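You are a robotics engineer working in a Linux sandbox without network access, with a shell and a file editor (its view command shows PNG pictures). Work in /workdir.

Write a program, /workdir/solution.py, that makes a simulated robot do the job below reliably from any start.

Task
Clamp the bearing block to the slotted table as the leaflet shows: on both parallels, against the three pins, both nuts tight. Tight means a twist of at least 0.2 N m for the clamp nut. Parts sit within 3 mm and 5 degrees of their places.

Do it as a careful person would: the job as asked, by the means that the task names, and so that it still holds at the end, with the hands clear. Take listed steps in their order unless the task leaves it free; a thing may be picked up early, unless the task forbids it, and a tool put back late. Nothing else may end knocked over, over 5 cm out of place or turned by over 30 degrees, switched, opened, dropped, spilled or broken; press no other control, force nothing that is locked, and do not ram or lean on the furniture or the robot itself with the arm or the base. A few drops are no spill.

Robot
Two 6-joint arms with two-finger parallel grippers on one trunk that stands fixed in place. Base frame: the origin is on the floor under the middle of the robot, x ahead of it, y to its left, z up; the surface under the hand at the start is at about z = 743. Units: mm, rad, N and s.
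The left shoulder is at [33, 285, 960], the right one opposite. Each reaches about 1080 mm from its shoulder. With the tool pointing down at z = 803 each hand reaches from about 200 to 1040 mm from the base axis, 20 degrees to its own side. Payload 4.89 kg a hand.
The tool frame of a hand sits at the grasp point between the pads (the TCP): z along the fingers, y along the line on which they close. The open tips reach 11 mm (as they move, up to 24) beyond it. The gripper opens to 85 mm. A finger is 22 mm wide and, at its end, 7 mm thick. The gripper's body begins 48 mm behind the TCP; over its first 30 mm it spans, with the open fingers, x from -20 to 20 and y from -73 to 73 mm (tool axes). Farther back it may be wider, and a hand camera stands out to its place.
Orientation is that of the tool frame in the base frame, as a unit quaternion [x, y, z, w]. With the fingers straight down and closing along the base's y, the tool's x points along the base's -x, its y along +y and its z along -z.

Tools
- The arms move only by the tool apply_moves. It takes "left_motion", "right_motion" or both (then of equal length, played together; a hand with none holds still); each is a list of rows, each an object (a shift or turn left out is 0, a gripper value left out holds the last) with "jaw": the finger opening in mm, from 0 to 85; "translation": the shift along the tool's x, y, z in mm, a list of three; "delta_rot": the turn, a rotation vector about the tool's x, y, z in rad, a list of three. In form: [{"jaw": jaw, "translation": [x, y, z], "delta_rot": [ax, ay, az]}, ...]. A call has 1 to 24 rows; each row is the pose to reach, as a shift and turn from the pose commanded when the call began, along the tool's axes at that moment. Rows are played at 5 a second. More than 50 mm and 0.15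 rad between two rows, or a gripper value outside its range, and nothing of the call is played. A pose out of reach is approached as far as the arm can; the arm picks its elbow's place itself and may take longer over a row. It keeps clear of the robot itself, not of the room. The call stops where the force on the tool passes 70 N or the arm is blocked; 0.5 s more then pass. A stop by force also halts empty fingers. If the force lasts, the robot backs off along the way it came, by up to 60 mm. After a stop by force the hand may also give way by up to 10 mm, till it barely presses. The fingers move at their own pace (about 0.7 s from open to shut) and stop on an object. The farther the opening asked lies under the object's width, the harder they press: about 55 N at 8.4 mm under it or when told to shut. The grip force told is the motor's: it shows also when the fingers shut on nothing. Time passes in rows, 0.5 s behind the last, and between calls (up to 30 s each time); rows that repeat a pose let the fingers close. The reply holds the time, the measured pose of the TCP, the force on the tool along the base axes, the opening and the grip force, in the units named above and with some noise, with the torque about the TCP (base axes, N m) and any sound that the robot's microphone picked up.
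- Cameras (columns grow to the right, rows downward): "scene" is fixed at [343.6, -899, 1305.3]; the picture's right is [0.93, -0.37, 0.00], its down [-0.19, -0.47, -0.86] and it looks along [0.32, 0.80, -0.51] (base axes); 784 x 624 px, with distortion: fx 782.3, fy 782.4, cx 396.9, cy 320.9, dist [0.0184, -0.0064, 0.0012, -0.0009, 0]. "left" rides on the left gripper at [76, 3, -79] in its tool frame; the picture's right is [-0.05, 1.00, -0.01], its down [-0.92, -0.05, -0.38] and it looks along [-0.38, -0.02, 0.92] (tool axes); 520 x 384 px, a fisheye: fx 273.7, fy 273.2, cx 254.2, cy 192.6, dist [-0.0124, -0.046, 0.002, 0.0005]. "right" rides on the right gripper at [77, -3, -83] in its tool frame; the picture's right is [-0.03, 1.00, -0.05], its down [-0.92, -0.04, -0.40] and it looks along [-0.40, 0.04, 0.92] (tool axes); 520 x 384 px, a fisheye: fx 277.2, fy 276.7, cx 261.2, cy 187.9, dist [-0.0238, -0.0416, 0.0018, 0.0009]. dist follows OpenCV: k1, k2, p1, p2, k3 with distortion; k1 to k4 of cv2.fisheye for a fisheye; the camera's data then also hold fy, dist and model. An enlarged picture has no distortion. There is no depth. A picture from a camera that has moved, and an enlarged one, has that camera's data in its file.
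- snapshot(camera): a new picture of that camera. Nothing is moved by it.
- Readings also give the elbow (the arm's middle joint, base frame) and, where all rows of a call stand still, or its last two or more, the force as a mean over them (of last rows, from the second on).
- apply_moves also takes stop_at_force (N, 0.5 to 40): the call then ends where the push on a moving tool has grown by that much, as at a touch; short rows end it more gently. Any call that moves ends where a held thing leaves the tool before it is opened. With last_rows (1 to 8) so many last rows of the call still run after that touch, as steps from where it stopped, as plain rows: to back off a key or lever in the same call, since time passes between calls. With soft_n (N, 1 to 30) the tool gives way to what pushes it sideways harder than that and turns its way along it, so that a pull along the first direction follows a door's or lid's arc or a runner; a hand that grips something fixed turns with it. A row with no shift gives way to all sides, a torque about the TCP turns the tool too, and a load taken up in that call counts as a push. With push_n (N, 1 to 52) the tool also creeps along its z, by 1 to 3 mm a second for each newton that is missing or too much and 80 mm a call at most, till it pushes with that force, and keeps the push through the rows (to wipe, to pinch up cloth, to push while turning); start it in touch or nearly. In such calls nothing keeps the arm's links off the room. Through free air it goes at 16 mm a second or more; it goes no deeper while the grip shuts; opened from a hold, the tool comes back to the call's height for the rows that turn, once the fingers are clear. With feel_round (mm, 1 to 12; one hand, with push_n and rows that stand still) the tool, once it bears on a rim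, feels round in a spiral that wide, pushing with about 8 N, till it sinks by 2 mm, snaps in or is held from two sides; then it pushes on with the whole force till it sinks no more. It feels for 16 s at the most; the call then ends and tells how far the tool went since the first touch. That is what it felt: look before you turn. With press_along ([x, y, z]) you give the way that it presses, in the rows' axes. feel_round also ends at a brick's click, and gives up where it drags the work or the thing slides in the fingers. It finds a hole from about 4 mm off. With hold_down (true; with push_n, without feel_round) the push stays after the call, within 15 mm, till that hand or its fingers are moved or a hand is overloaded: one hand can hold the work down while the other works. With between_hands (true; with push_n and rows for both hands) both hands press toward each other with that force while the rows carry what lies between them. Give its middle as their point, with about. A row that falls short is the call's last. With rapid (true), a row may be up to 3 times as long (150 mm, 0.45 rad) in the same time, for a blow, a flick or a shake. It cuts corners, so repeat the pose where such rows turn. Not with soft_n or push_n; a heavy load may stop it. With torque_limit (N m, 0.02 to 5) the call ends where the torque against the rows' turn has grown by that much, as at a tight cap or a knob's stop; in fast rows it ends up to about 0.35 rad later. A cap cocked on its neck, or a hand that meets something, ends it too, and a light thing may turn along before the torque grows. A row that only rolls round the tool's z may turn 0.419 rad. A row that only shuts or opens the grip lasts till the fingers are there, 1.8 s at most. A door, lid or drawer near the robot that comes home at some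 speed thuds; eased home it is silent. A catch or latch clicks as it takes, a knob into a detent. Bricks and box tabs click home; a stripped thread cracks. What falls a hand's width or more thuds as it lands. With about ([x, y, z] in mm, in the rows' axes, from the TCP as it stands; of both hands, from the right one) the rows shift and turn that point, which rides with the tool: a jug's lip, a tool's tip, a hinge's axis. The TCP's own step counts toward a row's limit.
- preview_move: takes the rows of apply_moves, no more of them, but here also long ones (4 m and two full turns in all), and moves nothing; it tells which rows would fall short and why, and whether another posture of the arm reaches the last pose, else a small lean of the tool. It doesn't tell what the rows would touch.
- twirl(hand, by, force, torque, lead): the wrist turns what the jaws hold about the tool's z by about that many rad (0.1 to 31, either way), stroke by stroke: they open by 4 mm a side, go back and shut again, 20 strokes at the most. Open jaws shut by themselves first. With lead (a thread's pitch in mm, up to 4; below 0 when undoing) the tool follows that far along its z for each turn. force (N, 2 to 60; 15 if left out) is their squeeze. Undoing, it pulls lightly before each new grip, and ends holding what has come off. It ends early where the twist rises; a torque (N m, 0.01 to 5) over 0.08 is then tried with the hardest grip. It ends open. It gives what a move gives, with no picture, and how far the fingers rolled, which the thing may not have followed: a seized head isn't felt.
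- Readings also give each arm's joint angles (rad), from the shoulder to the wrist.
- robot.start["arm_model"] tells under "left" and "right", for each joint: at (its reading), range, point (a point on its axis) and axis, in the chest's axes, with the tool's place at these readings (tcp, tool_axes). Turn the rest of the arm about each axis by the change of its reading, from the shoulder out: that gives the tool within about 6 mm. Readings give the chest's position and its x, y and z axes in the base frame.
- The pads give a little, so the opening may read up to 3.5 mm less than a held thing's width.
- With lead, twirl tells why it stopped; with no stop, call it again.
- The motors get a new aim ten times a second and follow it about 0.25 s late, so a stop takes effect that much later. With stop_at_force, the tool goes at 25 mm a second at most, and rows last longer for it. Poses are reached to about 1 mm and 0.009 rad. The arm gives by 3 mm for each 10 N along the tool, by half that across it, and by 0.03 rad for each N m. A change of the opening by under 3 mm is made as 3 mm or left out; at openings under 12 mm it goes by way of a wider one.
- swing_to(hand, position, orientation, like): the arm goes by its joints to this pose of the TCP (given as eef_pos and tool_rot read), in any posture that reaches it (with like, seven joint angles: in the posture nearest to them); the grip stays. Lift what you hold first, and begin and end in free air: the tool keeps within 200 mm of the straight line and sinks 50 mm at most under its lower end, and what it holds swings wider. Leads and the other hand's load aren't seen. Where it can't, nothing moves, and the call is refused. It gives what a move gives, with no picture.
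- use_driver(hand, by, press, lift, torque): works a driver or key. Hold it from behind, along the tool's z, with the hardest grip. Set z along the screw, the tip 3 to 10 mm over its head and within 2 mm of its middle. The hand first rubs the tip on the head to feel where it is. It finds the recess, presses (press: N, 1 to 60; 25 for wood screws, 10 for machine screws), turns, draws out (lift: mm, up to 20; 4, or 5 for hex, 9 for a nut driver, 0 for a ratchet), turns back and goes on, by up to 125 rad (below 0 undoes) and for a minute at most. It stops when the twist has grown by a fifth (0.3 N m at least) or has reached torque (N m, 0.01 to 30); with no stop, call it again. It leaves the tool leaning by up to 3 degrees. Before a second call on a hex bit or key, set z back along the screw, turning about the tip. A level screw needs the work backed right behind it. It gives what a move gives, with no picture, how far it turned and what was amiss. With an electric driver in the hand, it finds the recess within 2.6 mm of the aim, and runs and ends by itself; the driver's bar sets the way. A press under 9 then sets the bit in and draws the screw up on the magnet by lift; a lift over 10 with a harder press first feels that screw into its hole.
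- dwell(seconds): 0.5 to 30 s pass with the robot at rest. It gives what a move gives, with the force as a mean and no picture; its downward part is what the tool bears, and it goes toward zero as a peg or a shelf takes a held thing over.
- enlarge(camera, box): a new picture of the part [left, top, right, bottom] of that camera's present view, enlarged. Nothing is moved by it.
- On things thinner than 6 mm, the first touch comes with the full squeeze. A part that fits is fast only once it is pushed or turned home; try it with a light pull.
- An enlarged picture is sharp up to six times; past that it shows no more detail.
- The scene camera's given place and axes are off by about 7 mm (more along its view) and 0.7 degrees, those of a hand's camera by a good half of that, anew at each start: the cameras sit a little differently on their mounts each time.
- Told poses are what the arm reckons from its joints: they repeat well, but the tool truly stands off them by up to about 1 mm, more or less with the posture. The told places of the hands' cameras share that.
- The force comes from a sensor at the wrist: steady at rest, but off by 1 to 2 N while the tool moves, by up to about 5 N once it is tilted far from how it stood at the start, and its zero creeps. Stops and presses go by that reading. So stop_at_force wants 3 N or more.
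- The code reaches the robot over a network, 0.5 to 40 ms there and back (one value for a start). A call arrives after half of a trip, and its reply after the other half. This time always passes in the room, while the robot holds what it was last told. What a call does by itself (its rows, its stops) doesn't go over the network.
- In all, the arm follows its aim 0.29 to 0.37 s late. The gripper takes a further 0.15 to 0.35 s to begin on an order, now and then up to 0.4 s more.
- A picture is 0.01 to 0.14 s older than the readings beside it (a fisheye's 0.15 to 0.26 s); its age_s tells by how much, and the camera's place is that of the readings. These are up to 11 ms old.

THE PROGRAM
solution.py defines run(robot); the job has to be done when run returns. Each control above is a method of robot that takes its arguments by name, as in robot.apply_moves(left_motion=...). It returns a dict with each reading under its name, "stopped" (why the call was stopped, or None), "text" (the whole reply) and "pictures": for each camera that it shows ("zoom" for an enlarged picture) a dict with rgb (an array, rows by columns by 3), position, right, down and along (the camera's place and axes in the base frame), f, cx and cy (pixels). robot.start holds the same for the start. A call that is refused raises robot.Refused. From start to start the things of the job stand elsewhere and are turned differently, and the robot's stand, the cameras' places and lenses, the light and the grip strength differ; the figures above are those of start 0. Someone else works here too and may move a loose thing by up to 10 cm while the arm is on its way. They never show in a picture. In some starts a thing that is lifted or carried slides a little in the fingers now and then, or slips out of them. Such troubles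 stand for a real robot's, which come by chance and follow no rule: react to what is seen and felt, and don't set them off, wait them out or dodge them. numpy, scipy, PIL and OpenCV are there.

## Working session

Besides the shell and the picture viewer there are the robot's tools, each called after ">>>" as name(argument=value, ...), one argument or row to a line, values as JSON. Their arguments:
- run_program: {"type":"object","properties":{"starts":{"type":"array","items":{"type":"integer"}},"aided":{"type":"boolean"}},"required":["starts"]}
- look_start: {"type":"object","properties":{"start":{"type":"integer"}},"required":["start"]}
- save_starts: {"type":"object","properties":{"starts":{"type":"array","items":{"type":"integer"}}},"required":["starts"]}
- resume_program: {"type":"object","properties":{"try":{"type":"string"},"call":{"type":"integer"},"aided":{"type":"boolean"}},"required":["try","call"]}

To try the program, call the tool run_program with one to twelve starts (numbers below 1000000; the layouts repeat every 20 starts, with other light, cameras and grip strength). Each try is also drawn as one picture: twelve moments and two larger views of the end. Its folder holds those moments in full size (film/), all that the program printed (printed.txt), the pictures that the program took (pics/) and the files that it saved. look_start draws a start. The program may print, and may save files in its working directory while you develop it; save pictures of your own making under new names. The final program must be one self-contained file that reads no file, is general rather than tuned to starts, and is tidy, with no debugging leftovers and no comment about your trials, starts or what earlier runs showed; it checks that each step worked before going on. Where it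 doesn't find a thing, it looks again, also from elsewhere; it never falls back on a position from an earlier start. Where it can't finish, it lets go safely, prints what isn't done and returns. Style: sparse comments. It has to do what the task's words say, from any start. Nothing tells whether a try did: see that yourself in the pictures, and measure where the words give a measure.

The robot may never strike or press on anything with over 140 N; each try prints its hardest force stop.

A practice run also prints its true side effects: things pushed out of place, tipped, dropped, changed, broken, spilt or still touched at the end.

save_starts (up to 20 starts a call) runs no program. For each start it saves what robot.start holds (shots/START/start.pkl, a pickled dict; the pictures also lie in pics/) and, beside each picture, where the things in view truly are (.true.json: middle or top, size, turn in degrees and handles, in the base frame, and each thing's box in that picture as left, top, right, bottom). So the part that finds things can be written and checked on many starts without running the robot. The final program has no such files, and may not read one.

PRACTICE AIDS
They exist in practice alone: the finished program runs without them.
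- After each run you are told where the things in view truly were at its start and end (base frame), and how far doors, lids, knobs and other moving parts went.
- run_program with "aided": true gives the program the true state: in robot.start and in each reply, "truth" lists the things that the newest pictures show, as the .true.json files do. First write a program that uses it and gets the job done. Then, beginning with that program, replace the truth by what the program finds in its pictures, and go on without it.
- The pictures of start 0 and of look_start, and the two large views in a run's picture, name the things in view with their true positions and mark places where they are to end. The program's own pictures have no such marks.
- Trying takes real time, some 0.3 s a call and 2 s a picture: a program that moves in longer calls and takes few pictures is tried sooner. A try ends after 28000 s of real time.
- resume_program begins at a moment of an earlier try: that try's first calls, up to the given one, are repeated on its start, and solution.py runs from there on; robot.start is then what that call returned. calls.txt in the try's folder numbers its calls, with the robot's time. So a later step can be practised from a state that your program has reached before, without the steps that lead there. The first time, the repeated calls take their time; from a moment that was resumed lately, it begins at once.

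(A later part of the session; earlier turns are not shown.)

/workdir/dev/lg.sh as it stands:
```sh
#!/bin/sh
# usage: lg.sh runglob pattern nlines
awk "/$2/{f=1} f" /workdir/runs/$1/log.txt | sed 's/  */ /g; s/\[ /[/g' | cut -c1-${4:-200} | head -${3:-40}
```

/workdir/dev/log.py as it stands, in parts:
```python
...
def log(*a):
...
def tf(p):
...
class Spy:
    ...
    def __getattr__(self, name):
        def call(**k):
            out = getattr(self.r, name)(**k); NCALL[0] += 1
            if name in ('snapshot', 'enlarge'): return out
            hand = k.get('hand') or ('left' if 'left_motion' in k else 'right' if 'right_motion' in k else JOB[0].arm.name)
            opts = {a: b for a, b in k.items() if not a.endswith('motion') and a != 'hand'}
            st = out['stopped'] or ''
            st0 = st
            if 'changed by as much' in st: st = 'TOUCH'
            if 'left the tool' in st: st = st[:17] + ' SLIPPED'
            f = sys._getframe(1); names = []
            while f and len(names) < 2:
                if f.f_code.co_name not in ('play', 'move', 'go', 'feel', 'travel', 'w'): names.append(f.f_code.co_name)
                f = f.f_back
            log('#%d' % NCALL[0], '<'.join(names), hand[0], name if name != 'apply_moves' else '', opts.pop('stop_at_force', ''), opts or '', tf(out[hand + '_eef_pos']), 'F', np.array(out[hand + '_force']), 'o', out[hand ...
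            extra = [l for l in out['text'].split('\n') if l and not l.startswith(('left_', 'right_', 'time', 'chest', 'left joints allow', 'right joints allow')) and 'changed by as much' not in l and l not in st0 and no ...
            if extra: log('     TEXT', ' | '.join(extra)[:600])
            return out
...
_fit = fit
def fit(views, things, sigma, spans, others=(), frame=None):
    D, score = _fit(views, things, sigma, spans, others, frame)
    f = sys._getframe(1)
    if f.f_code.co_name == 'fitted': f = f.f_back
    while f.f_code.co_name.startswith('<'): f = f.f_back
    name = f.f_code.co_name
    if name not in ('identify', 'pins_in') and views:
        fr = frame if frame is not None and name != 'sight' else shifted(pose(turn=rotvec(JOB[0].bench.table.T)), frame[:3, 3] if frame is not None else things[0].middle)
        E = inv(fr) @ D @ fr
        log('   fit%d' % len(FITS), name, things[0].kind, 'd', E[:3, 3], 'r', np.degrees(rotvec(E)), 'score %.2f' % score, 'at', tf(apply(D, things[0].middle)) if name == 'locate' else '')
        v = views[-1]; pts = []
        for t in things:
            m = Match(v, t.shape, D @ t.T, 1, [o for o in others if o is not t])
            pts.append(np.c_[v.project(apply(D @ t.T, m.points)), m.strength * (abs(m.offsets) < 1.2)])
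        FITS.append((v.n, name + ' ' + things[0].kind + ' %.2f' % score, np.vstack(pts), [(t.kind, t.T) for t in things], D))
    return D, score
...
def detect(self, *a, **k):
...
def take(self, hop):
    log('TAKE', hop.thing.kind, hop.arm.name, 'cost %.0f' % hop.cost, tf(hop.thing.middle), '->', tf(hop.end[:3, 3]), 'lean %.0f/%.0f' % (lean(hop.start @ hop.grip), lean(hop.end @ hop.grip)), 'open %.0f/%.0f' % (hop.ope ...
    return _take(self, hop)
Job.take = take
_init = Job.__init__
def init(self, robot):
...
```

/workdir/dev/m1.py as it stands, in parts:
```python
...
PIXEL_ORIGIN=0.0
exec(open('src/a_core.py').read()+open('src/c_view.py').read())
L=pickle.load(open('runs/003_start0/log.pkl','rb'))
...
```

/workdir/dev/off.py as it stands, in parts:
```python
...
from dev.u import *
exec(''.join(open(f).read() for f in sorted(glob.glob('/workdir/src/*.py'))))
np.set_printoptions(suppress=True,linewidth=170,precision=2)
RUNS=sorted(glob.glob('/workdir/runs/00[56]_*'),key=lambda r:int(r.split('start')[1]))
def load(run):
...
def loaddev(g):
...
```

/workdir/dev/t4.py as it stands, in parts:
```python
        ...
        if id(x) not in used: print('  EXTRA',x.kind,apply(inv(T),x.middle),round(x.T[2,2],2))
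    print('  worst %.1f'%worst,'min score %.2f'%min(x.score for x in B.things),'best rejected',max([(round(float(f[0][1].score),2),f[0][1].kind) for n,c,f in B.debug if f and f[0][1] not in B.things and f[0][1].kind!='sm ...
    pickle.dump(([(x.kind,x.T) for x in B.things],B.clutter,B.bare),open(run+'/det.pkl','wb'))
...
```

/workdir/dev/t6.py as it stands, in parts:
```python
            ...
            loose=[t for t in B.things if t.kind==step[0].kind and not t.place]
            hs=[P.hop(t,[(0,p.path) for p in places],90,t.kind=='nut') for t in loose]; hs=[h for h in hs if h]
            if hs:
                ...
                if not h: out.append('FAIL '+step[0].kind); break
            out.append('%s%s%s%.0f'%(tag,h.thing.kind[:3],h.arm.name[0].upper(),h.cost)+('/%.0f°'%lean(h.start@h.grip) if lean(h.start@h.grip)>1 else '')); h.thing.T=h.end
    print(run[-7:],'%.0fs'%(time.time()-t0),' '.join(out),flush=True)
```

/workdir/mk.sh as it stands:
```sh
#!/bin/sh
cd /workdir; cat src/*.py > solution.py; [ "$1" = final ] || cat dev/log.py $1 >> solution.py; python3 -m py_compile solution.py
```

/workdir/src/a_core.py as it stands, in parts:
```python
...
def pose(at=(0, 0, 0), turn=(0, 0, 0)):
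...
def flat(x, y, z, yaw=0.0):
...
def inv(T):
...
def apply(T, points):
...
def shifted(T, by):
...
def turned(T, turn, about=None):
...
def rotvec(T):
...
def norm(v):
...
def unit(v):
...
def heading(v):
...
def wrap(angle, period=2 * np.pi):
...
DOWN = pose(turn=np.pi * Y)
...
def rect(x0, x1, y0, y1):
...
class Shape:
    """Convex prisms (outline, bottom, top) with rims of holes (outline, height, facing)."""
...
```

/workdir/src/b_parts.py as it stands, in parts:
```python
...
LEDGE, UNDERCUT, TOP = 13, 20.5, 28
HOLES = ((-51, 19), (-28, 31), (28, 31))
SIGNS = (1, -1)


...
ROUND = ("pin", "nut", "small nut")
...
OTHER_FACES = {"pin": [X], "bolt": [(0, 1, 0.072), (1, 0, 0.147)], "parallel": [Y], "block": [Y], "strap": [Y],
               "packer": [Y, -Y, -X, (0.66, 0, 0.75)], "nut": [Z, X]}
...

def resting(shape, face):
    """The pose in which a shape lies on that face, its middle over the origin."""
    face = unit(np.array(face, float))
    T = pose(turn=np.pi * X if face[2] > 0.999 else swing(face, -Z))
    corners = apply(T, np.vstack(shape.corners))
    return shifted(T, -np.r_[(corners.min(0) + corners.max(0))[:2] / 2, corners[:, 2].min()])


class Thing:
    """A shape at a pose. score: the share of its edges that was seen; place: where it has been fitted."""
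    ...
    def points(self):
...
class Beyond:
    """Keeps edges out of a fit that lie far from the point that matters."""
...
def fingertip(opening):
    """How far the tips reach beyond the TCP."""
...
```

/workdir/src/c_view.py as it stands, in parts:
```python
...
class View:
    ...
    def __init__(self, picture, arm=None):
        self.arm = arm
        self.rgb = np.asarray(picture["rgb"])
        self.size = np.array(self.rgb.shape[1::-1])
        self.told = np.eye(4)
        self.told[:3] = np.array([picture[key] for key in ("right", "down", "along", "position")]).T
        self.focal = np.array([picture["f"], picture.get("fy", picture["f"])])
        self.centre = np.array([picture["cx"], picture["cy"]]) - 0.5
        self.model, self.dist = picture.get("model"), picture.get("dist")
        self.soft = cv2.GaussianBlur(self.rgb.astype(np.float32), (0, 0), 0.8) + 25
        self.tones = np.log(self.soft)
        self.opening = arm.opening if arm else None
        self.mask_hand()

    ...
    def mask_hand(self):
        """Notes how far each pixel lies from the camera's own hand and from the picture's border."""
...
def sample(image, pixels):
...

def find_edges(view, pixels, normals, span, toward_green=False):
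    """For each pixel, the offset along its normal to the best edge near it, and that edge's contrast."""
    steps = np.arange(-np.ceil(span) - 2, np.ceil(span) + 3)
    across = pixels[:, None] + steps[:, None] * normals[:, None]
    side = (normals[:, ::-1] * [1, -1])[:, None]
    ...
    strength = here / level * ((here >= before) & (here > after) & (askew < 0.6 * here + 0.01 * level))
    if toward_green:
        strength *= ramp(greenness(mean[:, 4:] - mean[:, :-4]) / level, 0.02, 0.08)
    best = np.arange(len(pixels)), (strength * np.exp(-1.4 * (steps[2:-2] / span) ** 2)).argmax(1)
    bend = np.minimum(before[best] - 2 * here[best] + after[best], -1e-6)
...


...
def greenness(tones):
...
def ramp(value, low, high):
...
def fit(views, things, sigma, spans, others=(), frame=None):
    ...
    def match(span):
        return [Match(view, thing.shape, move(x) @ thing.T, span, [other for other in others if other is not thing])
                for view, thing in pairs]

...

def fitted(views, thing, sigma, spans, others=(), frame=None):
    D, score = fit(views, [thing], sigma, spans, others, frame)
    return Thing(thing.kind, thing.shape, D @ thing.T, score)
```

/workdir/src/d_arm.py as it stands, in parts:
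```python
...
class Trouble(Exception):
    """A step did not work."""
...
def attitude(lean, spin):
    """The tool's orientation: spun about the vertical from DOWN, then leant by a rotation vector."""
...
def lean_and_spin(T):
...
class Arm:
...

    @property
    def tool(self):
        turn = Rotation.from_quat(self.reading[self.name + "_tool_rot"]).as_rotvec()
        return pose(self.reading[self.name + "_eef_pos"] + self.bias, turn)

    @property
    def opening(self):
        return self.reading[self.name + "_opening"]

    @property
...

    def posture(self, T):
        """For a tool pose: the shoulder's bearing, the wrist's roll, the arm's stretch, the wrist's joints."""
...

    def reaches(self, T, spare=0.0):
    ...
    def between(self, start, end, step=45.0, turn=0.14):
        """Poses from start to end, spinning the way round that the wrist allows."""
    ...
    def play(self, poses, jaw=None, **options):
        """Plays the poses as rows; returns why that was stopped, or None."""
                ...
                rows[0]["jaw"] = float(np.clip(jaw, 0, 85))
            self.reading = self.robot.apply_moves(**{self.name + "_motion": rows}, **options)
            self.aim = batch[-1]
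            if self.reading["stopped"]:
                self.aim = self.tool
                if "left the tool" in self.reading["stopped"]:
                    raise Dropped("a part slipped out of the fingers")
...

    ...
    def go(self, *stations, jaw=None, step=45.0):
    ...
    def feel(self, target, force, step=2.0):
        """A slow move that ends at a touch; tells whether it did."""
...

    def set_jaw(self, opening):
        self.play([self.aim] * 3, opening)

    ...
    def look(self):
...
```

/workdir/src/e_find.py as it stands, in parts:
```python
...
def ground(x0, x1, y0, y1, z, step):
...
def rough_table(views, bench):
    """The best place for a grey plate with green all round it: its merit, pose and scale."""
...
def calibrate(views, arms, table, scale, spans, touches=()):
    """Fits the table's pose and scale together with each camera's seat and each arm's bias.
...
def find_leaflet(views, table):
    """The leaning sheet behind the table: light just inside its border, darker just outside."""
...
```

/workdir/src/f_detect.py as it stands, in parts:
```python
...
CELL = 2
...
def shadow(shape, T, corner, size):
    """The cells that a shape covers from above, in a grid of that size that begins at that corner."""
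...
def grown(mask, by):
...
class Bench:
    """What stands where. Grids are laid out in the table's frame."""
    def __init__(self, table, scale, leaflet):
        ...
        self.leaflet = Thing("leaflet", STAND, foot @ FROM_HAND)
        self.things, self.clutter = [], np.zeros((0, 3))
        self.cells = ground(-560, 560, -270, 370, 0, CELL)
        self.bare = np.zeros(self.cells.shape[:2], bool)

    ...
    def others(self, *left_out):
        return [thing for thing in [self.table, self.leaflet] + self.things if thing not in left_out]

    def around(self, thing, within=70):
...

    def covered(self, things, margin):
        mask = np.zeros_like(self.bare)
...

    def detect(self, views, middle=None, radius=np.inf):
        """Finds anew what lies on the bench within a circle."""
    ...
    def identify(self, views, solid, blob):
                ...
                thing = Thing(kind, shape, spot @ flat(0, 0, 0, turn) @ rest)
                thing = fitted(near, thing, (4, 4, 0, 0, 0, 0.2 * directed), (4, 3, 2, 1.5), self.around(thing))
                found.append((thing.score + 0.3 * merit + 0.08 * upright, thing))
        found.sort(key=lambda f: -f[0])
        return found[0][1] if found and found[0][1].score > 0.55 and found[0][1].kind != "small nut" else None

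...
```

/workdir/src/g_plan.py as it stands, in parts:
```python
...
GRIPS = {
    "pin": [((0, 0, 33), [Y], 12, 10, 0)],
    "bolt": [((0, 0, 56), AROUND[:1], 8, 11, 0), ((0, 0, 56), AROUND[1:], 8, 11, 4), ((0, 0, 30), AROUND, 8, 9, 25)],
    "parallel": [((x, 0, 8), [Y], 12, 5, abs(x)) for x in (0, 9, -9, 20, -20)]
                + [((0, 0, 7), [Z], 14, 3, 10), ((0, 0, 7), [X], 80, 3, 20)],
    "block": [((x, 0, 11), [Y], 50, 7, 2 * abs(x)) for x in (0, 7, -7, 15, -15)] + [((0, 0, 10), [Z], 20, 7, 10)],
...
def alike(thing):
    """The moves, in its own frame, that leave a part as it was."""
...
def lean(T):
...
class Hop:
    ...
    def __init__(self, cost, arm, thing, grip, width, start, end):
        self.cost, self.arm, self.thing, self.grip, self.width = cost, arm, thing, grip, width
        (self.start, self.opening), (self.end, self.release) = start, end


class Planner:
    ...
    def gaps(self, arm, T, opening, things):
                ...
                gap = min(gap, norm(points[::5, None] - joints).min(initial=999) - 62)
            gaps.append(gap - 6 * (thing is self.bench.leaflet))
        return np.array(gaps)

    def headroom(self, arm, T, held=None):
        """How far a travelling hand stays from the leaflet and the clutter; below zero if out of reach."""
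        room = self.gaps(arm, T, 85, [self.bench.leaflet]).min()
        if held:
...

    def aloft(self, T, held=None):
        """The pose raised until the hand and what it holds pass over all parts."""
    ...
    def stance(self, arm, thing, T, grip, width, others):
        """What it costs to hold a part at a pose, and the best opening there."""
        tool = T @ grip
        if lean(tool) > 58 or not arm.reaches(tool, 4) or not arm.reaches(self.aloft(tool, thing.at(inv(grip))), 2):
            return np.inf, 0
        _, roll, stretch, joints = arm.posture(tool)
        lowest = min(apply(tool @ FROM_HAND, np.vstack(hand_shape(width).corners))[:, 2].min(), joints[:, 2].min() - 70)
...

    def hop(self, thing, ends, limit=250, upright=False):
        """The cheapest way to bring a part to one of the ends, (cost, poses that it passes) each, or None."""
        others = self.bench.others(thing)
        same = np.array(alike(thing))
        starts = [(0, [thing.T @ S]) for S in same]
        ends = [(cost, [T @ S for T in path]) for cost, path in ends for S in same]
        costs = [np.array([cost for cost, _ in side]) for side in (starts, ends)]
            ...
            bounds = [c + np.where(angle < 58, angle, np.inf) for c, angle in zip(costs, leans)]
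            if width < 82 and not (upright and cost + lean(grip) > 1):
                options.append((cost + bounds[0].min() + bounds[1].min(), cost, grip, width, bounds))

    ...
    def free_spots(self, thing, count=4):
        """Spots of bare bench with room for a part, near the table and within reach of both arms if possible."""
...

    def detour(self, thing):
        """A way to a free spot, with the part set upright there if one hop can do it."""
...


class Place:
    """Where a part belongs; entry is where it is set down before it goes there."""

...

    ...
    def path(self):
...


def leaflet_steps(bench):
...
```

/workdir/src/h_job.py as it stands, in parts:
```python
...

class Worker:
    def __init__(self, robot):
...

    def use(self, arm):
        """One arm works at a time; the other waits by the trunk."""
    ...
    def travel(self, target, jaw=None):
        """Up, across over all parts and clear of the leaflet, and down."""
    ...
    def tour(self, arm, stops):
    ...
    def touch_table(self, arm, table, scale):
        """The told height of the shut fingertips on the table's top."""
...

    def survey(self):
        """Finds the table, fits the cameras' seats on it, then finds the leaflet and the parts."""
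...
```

```bash
cd /workdir
python3 - <<'EOF'
def sub(p,*pairs):
    p='/workdir/src/'+p; s=open(p).read()
    for a,b in zip(pairs[::2],pairs[1::2]):
        assert a in s,(p,a); s=s.replace(a,b)
    open(p,'w').write(s)
open('/workdir/dev/ed.py','w').write('''def sub(p,*pairs):
    p='/workdir/'+(p if '/' in p else 'src/'+p); s=open(p).read()
    for a,b in zip(pairs[::2],pairs[1::2]):
        assert a in s,(p,a); s=s.replace(a,b)
    open(p,'w').write(s)
def cut(p,a,b,new):
    p='/workdir/'+(p if '/' in p else 'src/'+p); s=open(p).read(); i=s.index(a); j=s.index(b,i+1) if b else len(s)
    open(p,'w').write(s[:i]+new+s[j:])
''')
from dev.ed import *
sub('c_view.py','''        self.opening = arm''','''        self.odd = -5 * greenness(self.tones)
        self.opening = arm''',
'span, toward_green=False)','span, against_bench=False)',
'''    if toward_green:
        strength *= ramp(greenness(mean[:, 4:] - mean[:, :-4]) / level, 0.02, 0.08)
''','''    if against_bench:
        odd = sample(view.odd, across)
        strength *= ramp(odd[:, :-4] - odd[:, 4:], 0.1, 0.4)
''',
'def fit(views, things, sigma, spans, others=(), frame=None):','def fit(views, things, sigma, spans, others=(), frame=None, against_bench=False):',
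'''span, [other for other in others if other is not thing])
                for view, thing in pairs]''','''span, [other for other in others if other is not thing],
                      against_bench) for view, thing in pairs]''',
'''def fitted(views, thing, sigma, spans, others=(), frame=None):
    D, score = fit(views, [thing], sigma, spans, others, frame)''','''def fitted(views, thing, *args, **options):
    D, score = fit(views, [thing], *args, **options)''')
sub('dev/log.py','def fit(views, things, sigma, spans, others=(), frame=None):\n    D, score = _fit(views, things, sigma, spans, others, frame)','def fit(views, things, sigma, spans, others=(), frame=None, **k):\n    D, score = _fit(views, things, sigma, spans, others, frame, **k)')
sub('f_detect.py','''                thing = fitted(near, thing, (4, 4, 0, 0, 0, 0.2 * directed), (4, 3, 2, 1.5), self.around(thing))
''','''                sigma, others = (5, 5, 0, 0, 0, 0.2 * directed), self.around(thing)
                thing = fitted(near, thing, sigma, (9, 5), others, against_bench=True)
                thing = fitted(near, thing, sigma, (3, 2, 1.5), others)
''',
'''        self.things, self.clutter = [], np.zeros((0, 3))
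        self.cells = ground(-560, 560, -270, 370, 0, CELL)''','''        self.walls = Thing("walls", WALLS, table)
        self.things, self.clutter = [], np.zeros((0, 3))
        self.cells = ground(-590, 600, -270, 410, 0, CELL)''',
'[self.table, self.leaflet] + self.things','[self.table, self.leaflet, self.walls] + self.things')
sub('b_parts.py','''

def resting(''','''# What bounds the room over the bench that the table is bolted to.
WALLS = Shape([(rect(-740, -640, -900, 540), 0, 900), (rect(-640, 1100, 440, 540), 0, 900),
               (rect(620, 1100, 190, 440), 0, 270)], spacing=400)


def resting(''')
sub('g_plan.py','gap - 6 * (thing is self.bench.leaflet)','gap - 6 * (thing in (self.bench.leaflet, self.bench.walls))',
'[self.bench.leaflet]).min()','[self.bench.leaflet, self.bench.walls]).min()',
'from the leaflet and the clutter; below','from all that is tall; below',
'''        (self.start, self.opening), (self.end, self.release) = start, end
''','''        (start, self.opening), (self.end, self.release) = start, end
        self.pick = inv(thing.T) @ start @ grip
''',
'''    def hop(self, thing, ends, limit=250, upright=False):
        """The cheapest way to bring a part to one of the ends, (cost, poses that it passes) each, or None."""''',
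'''    def askew(self, thing):
        """Poses that the closing fingers may turn a part into; gripping it so lets the arm reach farther."""
        out = min((thing.middle - arm.base for arm in self.arms), key=norm)
        axis = unit(np.cross(out, Z))
        return [(cost, turned(thing.T, turn, thing.middle))
                for cost, turn in ((30, 0.1 * axis), (50, 0.2 * axis), (50, 0.35 * Z), (50, -0.35 * Z))]

    def hop(self, thing, ends, limit, askew=False):
        """The cheapest way to bring a part to one of the ends, (cost, poses that it passes) each, or None."""''',
'''        starts = [(0, [thing.T @ S]) for S in same]
''','''        starts = [(cost, [T @ S]) for cost, T in [(0, thing.T)] + askew * self.askew(thing) for S in same]
''',
'''            if width < 82 and not (upright and cost + lean(grip) > 1):
''','''            if width < 82:
''',
'''        if lean(tool) > 58 or not arm.reaches(tool, 4) or not arm.reaches(self.aloft(tool, thing.at(inv(grip))), 2):
            return np.inf, 0
''','''        if lean(tool) > (3 if thing.kind == "nut" and T[2, 3] > self.bench.height + 65 else 58):
            return np.inf, 0
        if not (arm.reaches(tool, 4) and arm.reaches(self.aloft(tool, thing.at(inv(grip))), 2)):
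            return np.inf, 0
''')
cut('g_plan.py','    def detour(','class Place','''    def resting_poses(self, thing):
        """Poses on free spots, with their costs: first the upright ones, then those on the side."""
        spots = self.free_spots(thing)
        for faces in ([-Z], [face for face in OTHER_FACES[thing.kind] if face[2] < 0.5]):
            yield [(cost, spot @ flat(0, 0, 0, yaw) @ resting(thing.shape, face)) for cost, spot in spots
                   for face in faces
                   for yaw in np.radians([0] if thing.kind in ROUND and face[2] else np.arange(0, 360, 45))]

    def detour(self, thing):
        """A way to a free spot, with the part set upright there if one hop can do it."""
        for ends in self.resting_poses(thing):
            found = self.hop(thing, [(cost, [T]) for cost, T in ends], 300, thing.kind not in ROUND) if ends else None
            if found:
                return found
        return None

    def shelf(self, arm, held, width):
        """Where a held part can be put down as it is held, and the opening that lets go of it; or None."""
        for ends in self.resting_poses(held):
            for (_, T), S in itertools.product(ends, alike(held)):
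                cost, opening = self.stance(arm, held, T @ S, inv(held.T), width, self.bench.others())
                if cost < 120:
                    return T @ S, opening
        return None


''')
sub('d_arm.py','''    def posture(self''','''    @property
    def twist(self):
        return self.reading[self.name + "_torque"][2]

    @property
    def roll(self):
        return self.reading[self.name + "_joint angles"][-1]

    def posture(self''','''            self.reading = self.robot.apply_moves(**{self.name + "_motion": rows}, **options)
''','''            try:
                self.reading = self.robot.apply_moves(**{self.name + "_motion": rows}, **options)
            except self.robot.Refused as refusal:
                raise Trouble(f"a move was refused: {refusal}") from None
''','''    def set_jaw(self''','''    def screw(self, angle, lead=0.0, step=0.4, about=None, **options):
        """Turns the tool clockwise, seen from above, and sinks by the lead for each turn."""
        axis = self.aim[:3, 2] if about is None else -Z
        angles = np.linspace(0, angle, int(abs(angle) / step) + 2)[1:]
        return self.play([shifted(turned(self.aim, a * axis, about), -lead * a / (2 * np.pi) * Z) for a in angles],
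                         **options)

    def set_jaw(self''')
cut('d_arm.py','    @property\n    def force','    @property\n    def twist','')
sub('dev/log.py','lean(hop.start @ hop.grip)','lean(hop.thing.T @ hop.pick)')
cut('h_job.py','    def survey(',None,'''    def overview(self, arm, table):
        return self.tour(arm, [(apply(table, (-x * arm.side, y, 0)), spin * arm.side, 340) for x, y, spin in (
            (110, 240, 1), (380, 240, 0), (250, 150, -1.2), (420, 50, -0.5), (230, 0, 0.3), (380, -140, 0),
            (110, -150, 0.6))])

    def survey(self):
        """Finds the table, fits the cameras' seats on it, then finds the leaflet and the parts."""
        views, touches = [], []
        for arm in self.arms:
            arm.go(arm.rest, jaw=85)
        for arm in self.arms:
            self.use(arm)
            arm.go(shifted(DOWN, (660, 130 * arm.side, 1080)))
            views.append(arm.look())
        _, table, scale = rough_table(views, 740)
        close, wide = [], []
        for arm in self.arms[::-1]:
            middle = apply(table, (-25 * arm.side, 0, TOP))
            close += self.tour(arm, [(middle, -2.2, 260), (middle, -1.3, 280), (middle, 0, 260, 0.45),
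                                     (middle, 0.5 * arm.side, 230), (middle, 1.3, 280), (middle, 2.2, 260)])
            wide += self.overview(arm, table)
        table, scale, score = calibrate(close, self.arms, table, scale, (16, 12, 9, 6, 4, 3, 2, 1.5, 1))
        if score < 0.5:
            raise Trouble("the slotted table was not found")
        for arm in self.arms:
            touches += self.touch_table(arm, table, scale)
        views = close + wide
        for view in views:
            view.mask_hand()
        near = [view for view in views if norm((view.eye - table[:3, 3])[:2]) < 330]
        table, scale, _ = calibrate(near, self.arms, table, scale, (3, 2, 1.5, 1, 1), touches)
        self.bench = Bench(table, scale, find_leaflet(wide, table).T)
        self.planner = Planner(self.bench, self.arms)
        self.bench.detect(views)

    def search(self, middle, radius=140):
        """Looks from several sides at what now lies round a point."""
        middle = np.r_[middle[:2], self.bench.height]
        arm = min(self.arms, key=lambda arm: norm(arm.base - middle) - 100 * (arm is self.arm))
        outward_frame = flat(*middle, heading(middle - arm.base))
        views = []
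        for angle in np.radians([180, 108, 36, -36, -108]):
            for spread, distance in itertools.product((0.8, 0.4, 0), (270, 350)):
                spot = apply(outward_frame, spread * radius * np.array([np.cos(angle), np.sin(angle), 0]) + 30 * X)
                found = self.tour(arm, [(spot, 0.9 * np.sin(angle), distance)])
                views += found
                if found:
                    break
        self.bench.detect(views, middle, radius)

    def locate(self, views, thing, slack=2.5):
        """A standing part, fitted afresh; its score tells whether it is there."""
        turn = 0 if thing.kind in ROUND and abs(thing.T[2, 2]) > 0.9 else 0.04 * slack
        return fitted(views, thing, (slack, slack, 0, 0, 0, turn), (1.6 * slack, slack, 1.5, 1, 0.7),
                      self.bench.around(thing) + self.carried())

    def carried(self):
        return [self.held.at(self.arm.tool @ self.held.T)] if self.held else []


# ---------------------------------------------------------------- taking parts and setting them down

class Handler(Worker):
    """While a part is held, self.held has its pose in the tool's frame."""

    width = hold = None

    def over(self, thing, T, opening, by):
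        """The tool's pose T, raised until the fingertips are that far over the part."""
        return shifted(T, (thing.points[:, 2].max() - apply(T, fingertip(opening) * Z)[2] + by) * Z)

    def take(self, hop):
        """Grips a part, looking twice on the way down whether it is still there."""
        arm, thing, views = hop.arm, hop.thing, []
        self.use(arm)
        self.travel(self.planner.aloft(thing.T @ hop.pick), jaw=hop.opening)
        target = self.over(thing, thing.T @ hop.pick, hop.opening, 14)
        for _ in range(2):
            if arm.feel(target, 7, step=10):
                self.search(thing.middle)
                raise Trouble(f"the fingers met something on the way to the {thing.kind}")
            views.append(arm.look())
            seen = self.locate(views[-1:], thing)
            if seen.score < 0.45:
                self.search(thing.middle)
                raise Trouble(f"the {thing.kind} is no longer where it was")
            thing.T = seen.T
            target = thing.T @ hop.pick
        arm.set_jaw(0)
        if abs(arm.opening - hop.width) > 4:
            arm.set_jaw(hop.opening)
            self.search(thing.middle)
            raise Trouble(f"the fingers missed the {thing.kind}")
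        tips = fingertip(hop.width) * Z
        off = apply(inv(arm.tool) @ target, tips) - tips
        self.held, self.width = thing.at(pose(off * [1, 0, 1]) @ inv(hop.grip)), hop.width
        self.bench.things.remove(thing)
        view = arm.look()
        self.held = self.in_hand(view, self.held, (1.5, 0.5, 0, 0, 0, 0))
        self.hold = self.held, self.in_hand(view, self.held, SLIDE)

    def lift(self):
        if self.arm.feel(shifted(self.arm.aim, 22 * Z), 30, step=5):
            raise Trouble(f"the {self.held.kind} is stuck")

    def in_hand(self, view, held, sigma, spans=(3, 2, 1, 0.7)):
        pads = view.tool @ pose((fingertip(self.width) - 6) * Z)
        seen = fitted([view], held.at(view.tool @ held.T), sigma, spans, frame=pads)
        seen.T = inv(view.tool) @ seen.T
        return seen

    def check_hold(self, view):
        """Compares the hold with the picture taken at the grip, and follows the part if it has slid."""
        gripped, then = self.hold
        now = self.in_hand(view, self.held, SLIDE)
        if now.score < then.score - 0.15:
            pads = fingertip(self.width) * Z
            guesses = [gripped.at(shifted(turned(gripped.T, turn * Y, pads), (x, 0, z)))
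                       for x in (-4, 0, 4) for z in (0, 5) for turn in (-0.2, 0, 0.2)]
            best = max((self.in_hand(view, guess, SLIDE, (5, 3, 2, 1, 0.7)) for guess in guesses),
                       key=lambda seen: seen.score)
            now = best if best.score > now.score + 0.08 else now
        slid = norm(now.points - then.points).max()
        self.held = gripped.at(now.T @ inv(then.T) @ gripped.T) if slid > 1.5 else gripped
        if self.held.kind == "bolt":
            bolt = self.held.at(view.tool @ self.held.T)
            bolt = fitted([view], bolt, (0.3, 0.3, 0, 0, 0, 0.04), (2, 1, 0.7), frame=bolt.T)
            self.held = bolt.at(inv(view.tool) @ bolt.T)
        return slid

    def holding(self, T, rise=0.0):
        """The tool's pose that has the held part at T, or that far over it."""
        return shifted(T, rise * Z) @ inv(self.held.T)

    def lower(self, T, rise, force=6):
        """Lowers the held part from that far over T until it bears; returns how far over T that is."""
        if not self.arm.feel(self.holding(T, rise), force, step=5):
            self.arm.feel(self.holding(T, -5), force)
        return (self.arm.tool @ self.held.T - T)[2, 3]

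    def let_go(self, T, opening):
        """Leaves the held part standing at about T, and looks how it stands."""
        thing = self.held.at(T)
        self.arm.set_jaw(opening)
        self.held = None
        self.bench.things.append(thing)
        self.arm.go(self.over(thing, self.arm.aim, opening, 25), step=8)
        seen = self.locate([self.arm.look()], thing)
        thing.T, thing.score = seen.T, seen.score
        return thing

    def put_aside(self, T, opening):
        self.travel(self.holding(T, 25))
        self.check_hold(self.arm.look())
        self.lower(T, 6)
        thing = self.let_go(T, opening)
        if thing.score < 0.5:
            self.search(thing.middle)
        return thing


# ---------------------------------------------------------------- the job

class Job(Handler):
    def sight(self, T, rise, aside=0.0):
        """Looks from over a place on the table: the place as this posture of the arm tells it, and the view."""
        self.travel(self.holding(T, rise) @ pose(aside * Y))
        view = self.arm.look()
        if self.check_hold(view) > 1.5:
            raise Trouble(f"the {self.held.kind} has slid in the fingers")
        marks = [self.bench.table] + [thing for thing in self.bench.things if thing.place and thing.kind == "pin"]
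        D, _ = fit([view], marks, (0.7, 0.7, 0, 0, 0, 0.004), (2, 1.5, 1, 0.7),
                   self.bench.others() + self.carried() + [Beyond(T[:3, 3], 110)], pose(T[:3, 3]))
        return D @ T, view

    def seat(self, T, depth):
        """Lowers the held part into or over its counterpart, feeling round if it lands on the rim."""
        if self.lower(T, depth + 3) > 2.5:
            self.arm.play([self.arm.aim] * 2, push_n=10, feel_round=4)
            self.arm.aim = self.arm.tool
            if (self.arm.tool @ self.held.T - T)[2, 3] > 2.5:
                raise Trouble(f"the {self.held.kind} did not go home")

    def set_down(self, T, place):
        T, _ = self.sight(T, 35)
        if abs(self.lower(T, 4)) > 3:
            raise Trouble(f"the {place.kind} does not bear on the table")

    def set_pin(self, T, place):
        depth = (TOP - LEDGE) * self.bench.scale
        self.seat(self.sight(T, depth + 30)[0], depth)

    def set_bolt(self, T, place):
        """Stands the bolt on the ledge at the slot's mouth and slides it in."""
        entry, _ = self.sight(shifted(T, place.lead_in), 25)
        floor = self.lower(entry, 4, 5)
        if abs(floor) > 3:
            raise Trouble("the bolt does not stand on the ledge")
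        self.arm.feel(self.holding(shifted(entry, -place.lead_in), floor), 16, step=4)

    def set_block(self, T, place):
        """Just over the parallels, pushes the block against the back pins and the side pin; then sets it down."""
        axes = self.bench.table.T[:3, :3]
        T, _ = self.sight(T, 45)
        clear = shifted(T, axes @ (2.5, -2.5, 0))
        if any(self.arm.feel(self.holding(clear, rise), 6, step=5) for rise in (25, 2)):
            raise Trouble("the block met something on its way down")
        for way in (Y, -X):
            if not self.arm.feel(shifted(self.arm.aim, 8 * axes @ way), 5, step=1):
                raise Trouble("the block did not meet the pins")
        if not self.arm.feel(shifted(self.arm.aim, axes @ (1.5, -1.2, -7)), 8):
            raise Trouble("the block does not bear on the parallels")

    def aim_at_bolt(self, T, place):
        """Brings the held part over its bolt: its pose when it is down, and how far the bolt stands over that."""
        bolt = next(t for t in self.bench.things if t.kind == "bolt" and t.place and t.place.side == place.side)
        above = bolt.points[:, 2].max() - place.T[2, 3]
        _, view = self.sight(T, above + 14, 26)
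        seen = self.locate([view], bolt, 1.5)
        off = apply(inv(place.T), seen.T[:3, 3]) * [place.kind == "nut", 1, 0]
        T = shifted(T, place.T[:3, :3] @ off)
        self.arm.go(self.holding(T, above + 14))
        return T, above

    def set_strap(self, T, place):
        self.seat(*self.aim_at_bolt(T, place))

    def set_nut(self, T, place):
        """Starts the nut with one long stroke, tries it with a light pull, and runs it down."""
        arm, lead = self.arm, PITCH * self.bench.scale
        T, above = self.aim_at_bolt(turned(T, (arm.posture(self.holding(T))[1] + ROLL - 0.3) * Z), place)
        self.lower(T, above + 3)
        arm.screw(ROLL - arm.roll, lead, 0.14, self.carried()[0].middle, torque_limit=0.25)
        started = arm.aim
        if not arm.feel(shifted(started, 5 * Z), 4, step=1):
            raise Trouble("the nut did not catch the thread")
        at = apply(inv(place.T) @ started, self.held.T[:3, 3])
        arm.feel(shifted(started, -at[0] * place.T[:3, 0]), 15)
        height = at[2]
        for _ in range(14):
            arm.set_jaw(self.width + 8)
            axis = apply(place.T, (0, at[1], max(height, 0) + 4.5 * self.bench.scale + fingertip(self.width)))
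            arm.play(arm.between(arm.aim, shifted(attitude((0, 0, 0), lean_and_spin(arm.aim)[1] + 0.1), axis)))
            arm.screw(-ROLL - arm.roll)
            arm.set_jaw(0)
            roll, idle = arm.roll, arm.twist
            snug = arm.screw(ROLL - roll, lead * (height > 0), 0.4 if height > lead else 0.2, torque_limit=0.25)
            height -= lead * (arm.roll - roll) / (2 * np.pi)
            if snug and height > 2.5:
                arm.screw(roll - arm.roll, lead)
            elif snug and self.tighten(idle):
                return
        raise Trouble("the nut did not get tight")

    def tighten(self, idle):
        """Turns on in small steps until the twist stays well over what is asked."""
        twists = [0.0]
        while self.arm.roll < ROLL:
            self.arm.screw(0.12 if twists[-1] < TIGHT else 0.04, step=0.04)
            twists.append(self.arm.twist - idle)
            if min(twists[-2:]) > TIGHT:
                return True
        return False

    def loose(self, kind, wanted):
        """The loose parts of a kind; if some are missing, the whole bench is looked over again."""
        for attempt in range(3):
            found = [thing for thing in self.bench.things if thing.kind == kind and not thing.place]
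            if found:
                return sorted(found, key=lambda thing: -thing.score)[:wanted]
            self.bench.detect([view for arm in self.arms for view in self.overview(arm, self.bench.table.T)])
        raise Trouble(f"a {kind} was not found")

    def make_way(self, things, places):
        """Puts a part on a free spot: one that can't go straight to its place, or else one that is in the way."""
        others = [thing for thing in self.bench.others(*things) if thing.kind in GRIPS and not thing.place]
        fresh = [thing for thing in things if thing not in self.shelved]
        spots = [thing.middle for thing in fresh] or [place.path[0][:3, 3] for place in places]
        others.sort(key=lambda other: other.distance(np.array(spots)).min())
        for thing in fresh + others[:2]:
            hop = self.planner.detour(thing)
            if hop:
                self.take(hop)
                self.lift()
                thing = self.put_aside(hop.end, hop.release)
                if thing.T[2, 2] > 0.9:
                    self.shelved.append(thing)
                return
        raise Trouble(f"no way to grip the {things[0].kind} was found")

    def fill(self, places):
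        """Brings a part to one of the places, and checks how it sits."""
        kind = places[0].kind
        things = self.loose(kind, len(places))
        hops = [self.planner.hop(thing, [(0, place.path) for place in places], 90 + 90 * (thing in self.shelved))
                for thing in things]
        hop = min(filter(None, hops), key=lambda hop: hop.cost, default=None)
        if not hop:
            return self.make_way(things, places)
        place = min(places, key=lambda place: norm((place.T - hop.end)[:2, 3]))
        self.take(hop)
        if kind == "bolt" and self.bench.table.distance(apply(hop.thing.T, -2 * Z)) < 0:
            self.arm.feel(self.holding(hop.end), 16, step=4)
        else:
            self.lift()
            getattr(self, "set_" + kind, self.set_down)(hop.end, place)
        at = self.carried()[0].T[:2, 3]
        thing = self.let_go(shifted(hop.end, np.r_[at - hop.end[:2, 3], 0]), hop.release)
        error = inv(hop.end) @ thing.T
        if thing.score < 0.35:
            self.search(thing.middle)
            raise Trouble(f"the {kind} is not seen in its place")
        if kind != "nut" and (norm(error[:3, 3]) > 2.2 or norm(rotvec(error)) > (0.07 if kind == "bolt" else 0.04)):
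            raise Trouble(f"the {kind} sits off its place")
        thing.place, place.thing = place, thing
        if kind == "pin":
            thing.T = hop.end

    def recover(self, trouble):
        """Gets the hand empty again, and finds what it dropped."""
        if isinstance(trouble, Dropped):
            self.held = None
            self.arm.set_jaw(self.width + 16)
            self.search(self.arm.tool[:3, 3])
        elif self.held:
            shelf = self.planner.shelf(self.arm, self.held, self.width)
            if not shelf:
                raise Trouble(f"there is no room to put the {self.held.kind} down")
            self.put_aside(*shelf)

    def work(self):
        self.shelved = []
        self.survey()
        for step in leaflet_steps(self.bench):
            trouble = None
            for _ in range(10):
                places = [place for place in step if not place.thing]
                if not places:
                    break
                try:
                    self.recover(trouble)
                    trouble = None
                    self.fill(places)
                except Trouble as new:
                    trouble = new
                    print(trouble)
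            else:
                return
        self.use(None)


def run(robot):
    Job(robot).work()
''')
sub('h_job.py','class Worker:','''SLIDE = (3, 0.3, 3, 0, 0.15, 0)
ROLL = 2.85
TIGHT = 0.42


class Worker:''')
sub('b_parts.py','SIGNS = (1, -1)\n','PITCH = 1.25\nSIGNS = (1, -1)\n')
EOF
sed -n 48,60p src/b_parts.py; sh mk.sh; python3 - <<'EOF'
exec(open('/workdir/dev/off.py').read())
arms,V,B,d=loaddev('008_start12')
n=list(B.things); B.detect(V[-5:],apply(B.table.T,(249,150,0)),140); print([(t.kind,t.score) for t in B.things if t not in n])
for run in RUNS[::3]:
    arms,V,truth=load(run); _,T,s=rough_table(V[:2],740)
    print(calibrate([v for v in V if v.tag=='cal'],arms,T,s,(16,12,9,6,4,3,2,1.5,1))[1:],pickle.load(open(run+'/cal.pkl','rb'))['s'])
EOF
sed -i "s/,90,t.kind=='nut')/,90)/; s/h.start@h.grip/h.thing.T@h.pick/g" dev/t6.py; python3 -m dev.t6 17 8
```

```text
SAME = {"pin": [X], "bolt": [Z], "parallel": [X, Y, Z], "block": [X, Y, Z], "strap": [X], "dowel block": [Z]}
OTHER_FACES = {"pin": [X], "bolt": [(0, 1, 0.072), (1, 0, 0.147)], "parallel": [Y], "block": [Y], "strap": [Y],
               "packer": [Y, -Y, -X, (0.66, 0, 0.75)], "nut": [Z, X]}
SHEET = Shape([(rect(-210, 210, 0, 297), -1, 0)], spacing=8)
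SHEET_LEAN = pose((0, 0, 4), np.radians(60) * X)
STAND = Shape([(np.array([[0, 0], [195, 0], [195, 262], [148, 262]], float), -211, 211)], spacing=10)
# What bounds the room over the bench that the table is bolted to.
WALLS = Shape([(rect(-740, -640, -900, 540), 0, 900), (rect(-640, 1100, 440, 540), 0, 900),
               (rect(620, 1100, 190, 440), 0, 270)], spacing=400)


def resting(shape, face):
    """The pose in which a shape lies on that face, its middle over the origin."""
Still running in the background as job /tmp/bash_jobs.1000/4e367bcbae3f (pid 2797).
```

```bash
cd /workdir && J=/tmp/bash_jobs.1000/4e367bcbae3f; tail -n +14 $J/stdout; cat $J/stderr; ps aux --sort=-%cpu | head -4 | cut -c1-200; pkill -INT -f 'python3 -'; sleep 2; tail -n +14 $J/stdout; tail -12 $J/stderr; kill -- -$(cat $J/pid)
```

```text
USER       PID %CPU %MEM    VSZ   RSS TTY      STAT START   TIME COMMAND
root         1  0.2  0.3  64888 12896 ?        S<Ll 20:28   0:24 /process_api --firecracker-init --addr 0.0.0.0:2024 --max-ws-buffer-size 32768 --block-local-connections --log-vsock-port 5002 --contro
```

```bash
cd /workdir && python3 - <<'EOF'
from dev.ed import *
sub('f_detect.py','''                found.append((thing.score + 0.3 * merit + 0.08 * upright, thing))
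''','''                if blob[self.footprint(thing)].sum() > 0.3 * self.footprint(thing).sum():
                    found.append((thing.score + 0.3 * merit + 0.08 * upright, thing))
''')
cut('f_detect.py','    def covered(','    def detect','''    def footprint(self, thing):
        return shadow(thing.shape, inv(self.table.T) @ thing.T, self.cells[0, 0, :2], self.bare.shape)

    def covered(self, things, margin):
        return grown(np.any([self.footprint(thing) for thing in things], axis=0), margin)

''')
sub('dev/t4.py',",'best rejected',max([(round(float(f[0][1].score),2),f[0][1].kind) for n,c,f in B.debug if f and f[0][1] not in B.things and f[0][1].kind!='small nut']+[(0,'')]))",")")
EOF
sh mk.sh; (timeout 250 python3 -m dev.t4 > /tmp/t4.txt 2>&1 &) ; timeout 200 python3 -u - <<'EOF'
exec(open('/workdir/dev/off.py').read())
arms,V,B,d=loaddev('008_start12')
n=list(B.things); B.detect(V[-5:],apply(B.table.T,(249,150,0)),140); print([(t.kind,t.score) for t in B.things if t not in n])
for run in RUNS[::3]:
    arms,V,truth=load(run); _,T,s=rough_table(V[:2],740)
    print(calibrate([v for v in V if v.tag=='cal'],arms,T,s,(16,12,9,6,4,3,2,1.5,1))[1:],pickle.load(open(run+'/cal.pkl','rb'))['s'])
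EOF
while pgrep -f dev.t4 >/dev/null; do sleep 3; done; cat /tmp/t4.txt | paste -s | cut -c1-1500; timeout 200 python3 -m dev.t6 17 8
```

```text
[('block', np.float64(0.8794744724576731)), ('packer', np.float64(0.8653470194419921))]
(np.float64(1.0394477851368829), np.float64(0.7246349938917414)) 1.042352513549924
(np.float64(0.961235392480338), np.float64(0.715054691374374)) 0.9562980489280181
(np.float64(0.963266356284894), np.float64(0.6407785673301443)) 0.9634517178603752
(np.float64(0.9496459437615452), np.float64(0.7265291769829705)) 0.9476697773847056
(np.float64(0.9987268597532748), np.float64(0.7028699474822855)) 0.9977537031560276
_start0 13.6s clutter 5377	  worst 1.4 min score 0.74	_start1 13.7s clutter 2700	  worst 1.2 min score 0.66	_start2 13.2s clutter 4320	  worst 0.8 min score 0.62	_start3 13.7s clutter 3764	  worst 1.5 min score 0.64	_start4 13.6s clutter 4435	  worst 1.4 min score 0.71	_start7 13.2s clutter 4907	  worst 2.1 min score 0.69	_start8 13.1s clutter 5683	  worst 1.4 min score 0.61	start11 11.3s clutter 828	  worst 1.5 min score 0.68	start12 14.4s clutter 5815	  worst 1.9 min score 0.66	start14 12.5s clutter 1786	  worst 0.9 min score 0.67	start17 13.0s clutter 4573	  worst 1.6 min score 0.68	start18 13.6s clutter 6337	  worst 1.2 min score 0.73	start19 14.6s clutter 6506	  worst 1.2 min score 0.72	start29 12.8s clutter 5865	  worst 1.2 min score 0.68Traceback (most recent call last):
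  File "<frozen runpy>", line 203, in _run_module_as_main
  File "<frozen runpy>", line 88, in _run_code
  File "/workdir/dev/t6.py", line 17, in <module>
    out.append('%s%s%s%.0f'%(tag,h.thing.kind[:3],h.arm.name[0].upper(),h.cost)+('/%.0f°'%lean(h.start@h.grip) if lean(h.start@h.grip)>1 else '')); h.thing.T=h.end
                                                                                                                       ^^^^^^^
AttributeError: 'Hop' object has no attribute 'start'
```

```bash
cd /workdir && sed -i "s/,90,t.kind=='nut')/,90)/; s/h.start@h.grip/h.thing.T@h.pick/g" dev/t6.py; timeout 250 python3 -m dev.t6 17 8; ls runs/008_start19 runs/008_start19/film; ls runs/008_start19/pics | tail -4; tail -3 runs/008_start19/calls.txt | cut -c1-200; df -h /workdir | tail -1; du -sh runs/008_start19
```

```text
_start8 16s pinL6 pinL7 pinL30/8° bolR5 bolL9 parL19 *parR128/30° parL41 bloR15 pacR5 pacL19/8° strR4 strL9 nutR4 nutL6
start17 15s pinL6 pinL28/8° pinL29/8° bolL12 bolR15 parL18 parL39 *bloR103/11° bloL7 pacR5 pacL6 strL7 strL57/8° nutL5 nutR6
runs/008_start19:
calls.txt
dev.pkl
film
film.png
log.txt
pics
printed.txt
solution.py

runs/008_start19/film:
00_0s.png
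01_25s.png
02_49s.png
03_90s.png
04_132s.png
05_167s.png
06_216s.png
07_269s.png
08_335s.png
09_467s.png
10_667s.png
11_858s.png
351_left.json
351_left.png
362_left.json
362_left.png
315 854.1 s apply_moves
316 854.1 s snapshot
317 858.1 s apply_moves
/dev/vda        252G  2.3G   79G   3% /
102M	runs/008_start19
```

```bash
cd /workdir
python3 - <<'EOF'
from dev.ed import *
sub('dev/log.py','_init = Job.__init__','''_ch = Job.check_hold
def check_hold(self, view):
    slid = _ch(self, view); log('   HOLD', self.held.kind, 'slid %.1f' % slid); return slid
Job.check_hold = check_hold
_rec = Job.recover
def recover(self, trouble):
    if trouble: log('TROUBLE', trouble)
    return _rec(self, trouble)
Job.recover = recover
_fill = Job.fill
def fill(self, places):
    _fill(self, places)
    for p in places:
        if p.thing:
            per = np.pi
            log('PLACED', p.kind, (tf(p.thing.T[:3, 3]) - tf(p.T[:3, 3]))[:2], '' if p.kind in ROUND else '%.1f' % np.degrees(wrap(heading(p.thing.T[:3, 0]) - heading(p.T[:3, 0]), per)), 's%.2f' % p.thing.score)
Job.fill = fill
_init = Job.__init__''',"'o', out[hand + '_opening'], st)","'M%.2f' % out[hand + '_torque'][2], 'o', out[hand + '_opening'], st)",
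"            if 'left the tool' in st","            if 'torque grew' in st: st = 'TWIST'\n            if 'left the tool' in st")
EOF
cat > dev/rep.py <<'EOF'
import sys,glob,re
for run in sorted(glob.glob('/workdir/runs/%s*'%sys.argv[1]),key=lambda r:int(r.split('start')[1])):
    L=[re.sub(r' +',' ',l.strip()).replace('[ ','[') for l in open(run+'/log.txt')]
    out=[]; last=''; worst=[]; tw=[]
    for i,l in enumerate(L):
        if l.startswith('TAKE'): last=l.split()[1]
        if 'SLIPPED' in l: out.append('SLIP %s %s %s %s'%(last,l.split()[0],l.split()[1],re.search(r'\[.*?\]',l)[0]))
        elif l.startswith('TROUBLE') and 'slipped' not in l: out.append('%d:%s'%(i,l[8:110]))
        elif l.startswith('#') and 'stopped' in l: out.append(l[:170])
        elif l.startswith('TEXT'): out.append('%d:%s %s'%(i,last,l[5:100]))
        elif l.startswith('HOLD') and float(l.split()[-1])>1.2: out.append('%d:%s'%(i,l))
        elif 'Error' in l: out.append(l)
        elif l.startswith('PLACED'):
            x=[float(v) for v in re.findall(r'-?\d+\.\d+',l)]; worst.append((l.split()[1][:3],(x[0]**2+x[1]**2)**.5,x[2] if len(x)>3 else 0,x[-1]))
            if 'nut' in l: tw.append([re.search(r'M(\S+)',m)[1] for m in L[:i] if 'tighten' in m and m.startswith('#')][-1:])
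    print(run.split('/')[-1],'placed',len(worst),'max',' '.join('%s%.1f/%.1f°'%w[:3] for w in worst if w[1]>1.3 or abs(w[2])>1.5),'low',' '.join('%s%.2f'%(w[0],w[3]) for w in worst if w[3]<.55),'twist',sum(tw,[]))
    for o in out[:int(sys.argv[2]) if sys.argv[2:] else 12]: print('    ',o)
EOF
sh mk.sh
```

```text
(no output)
```

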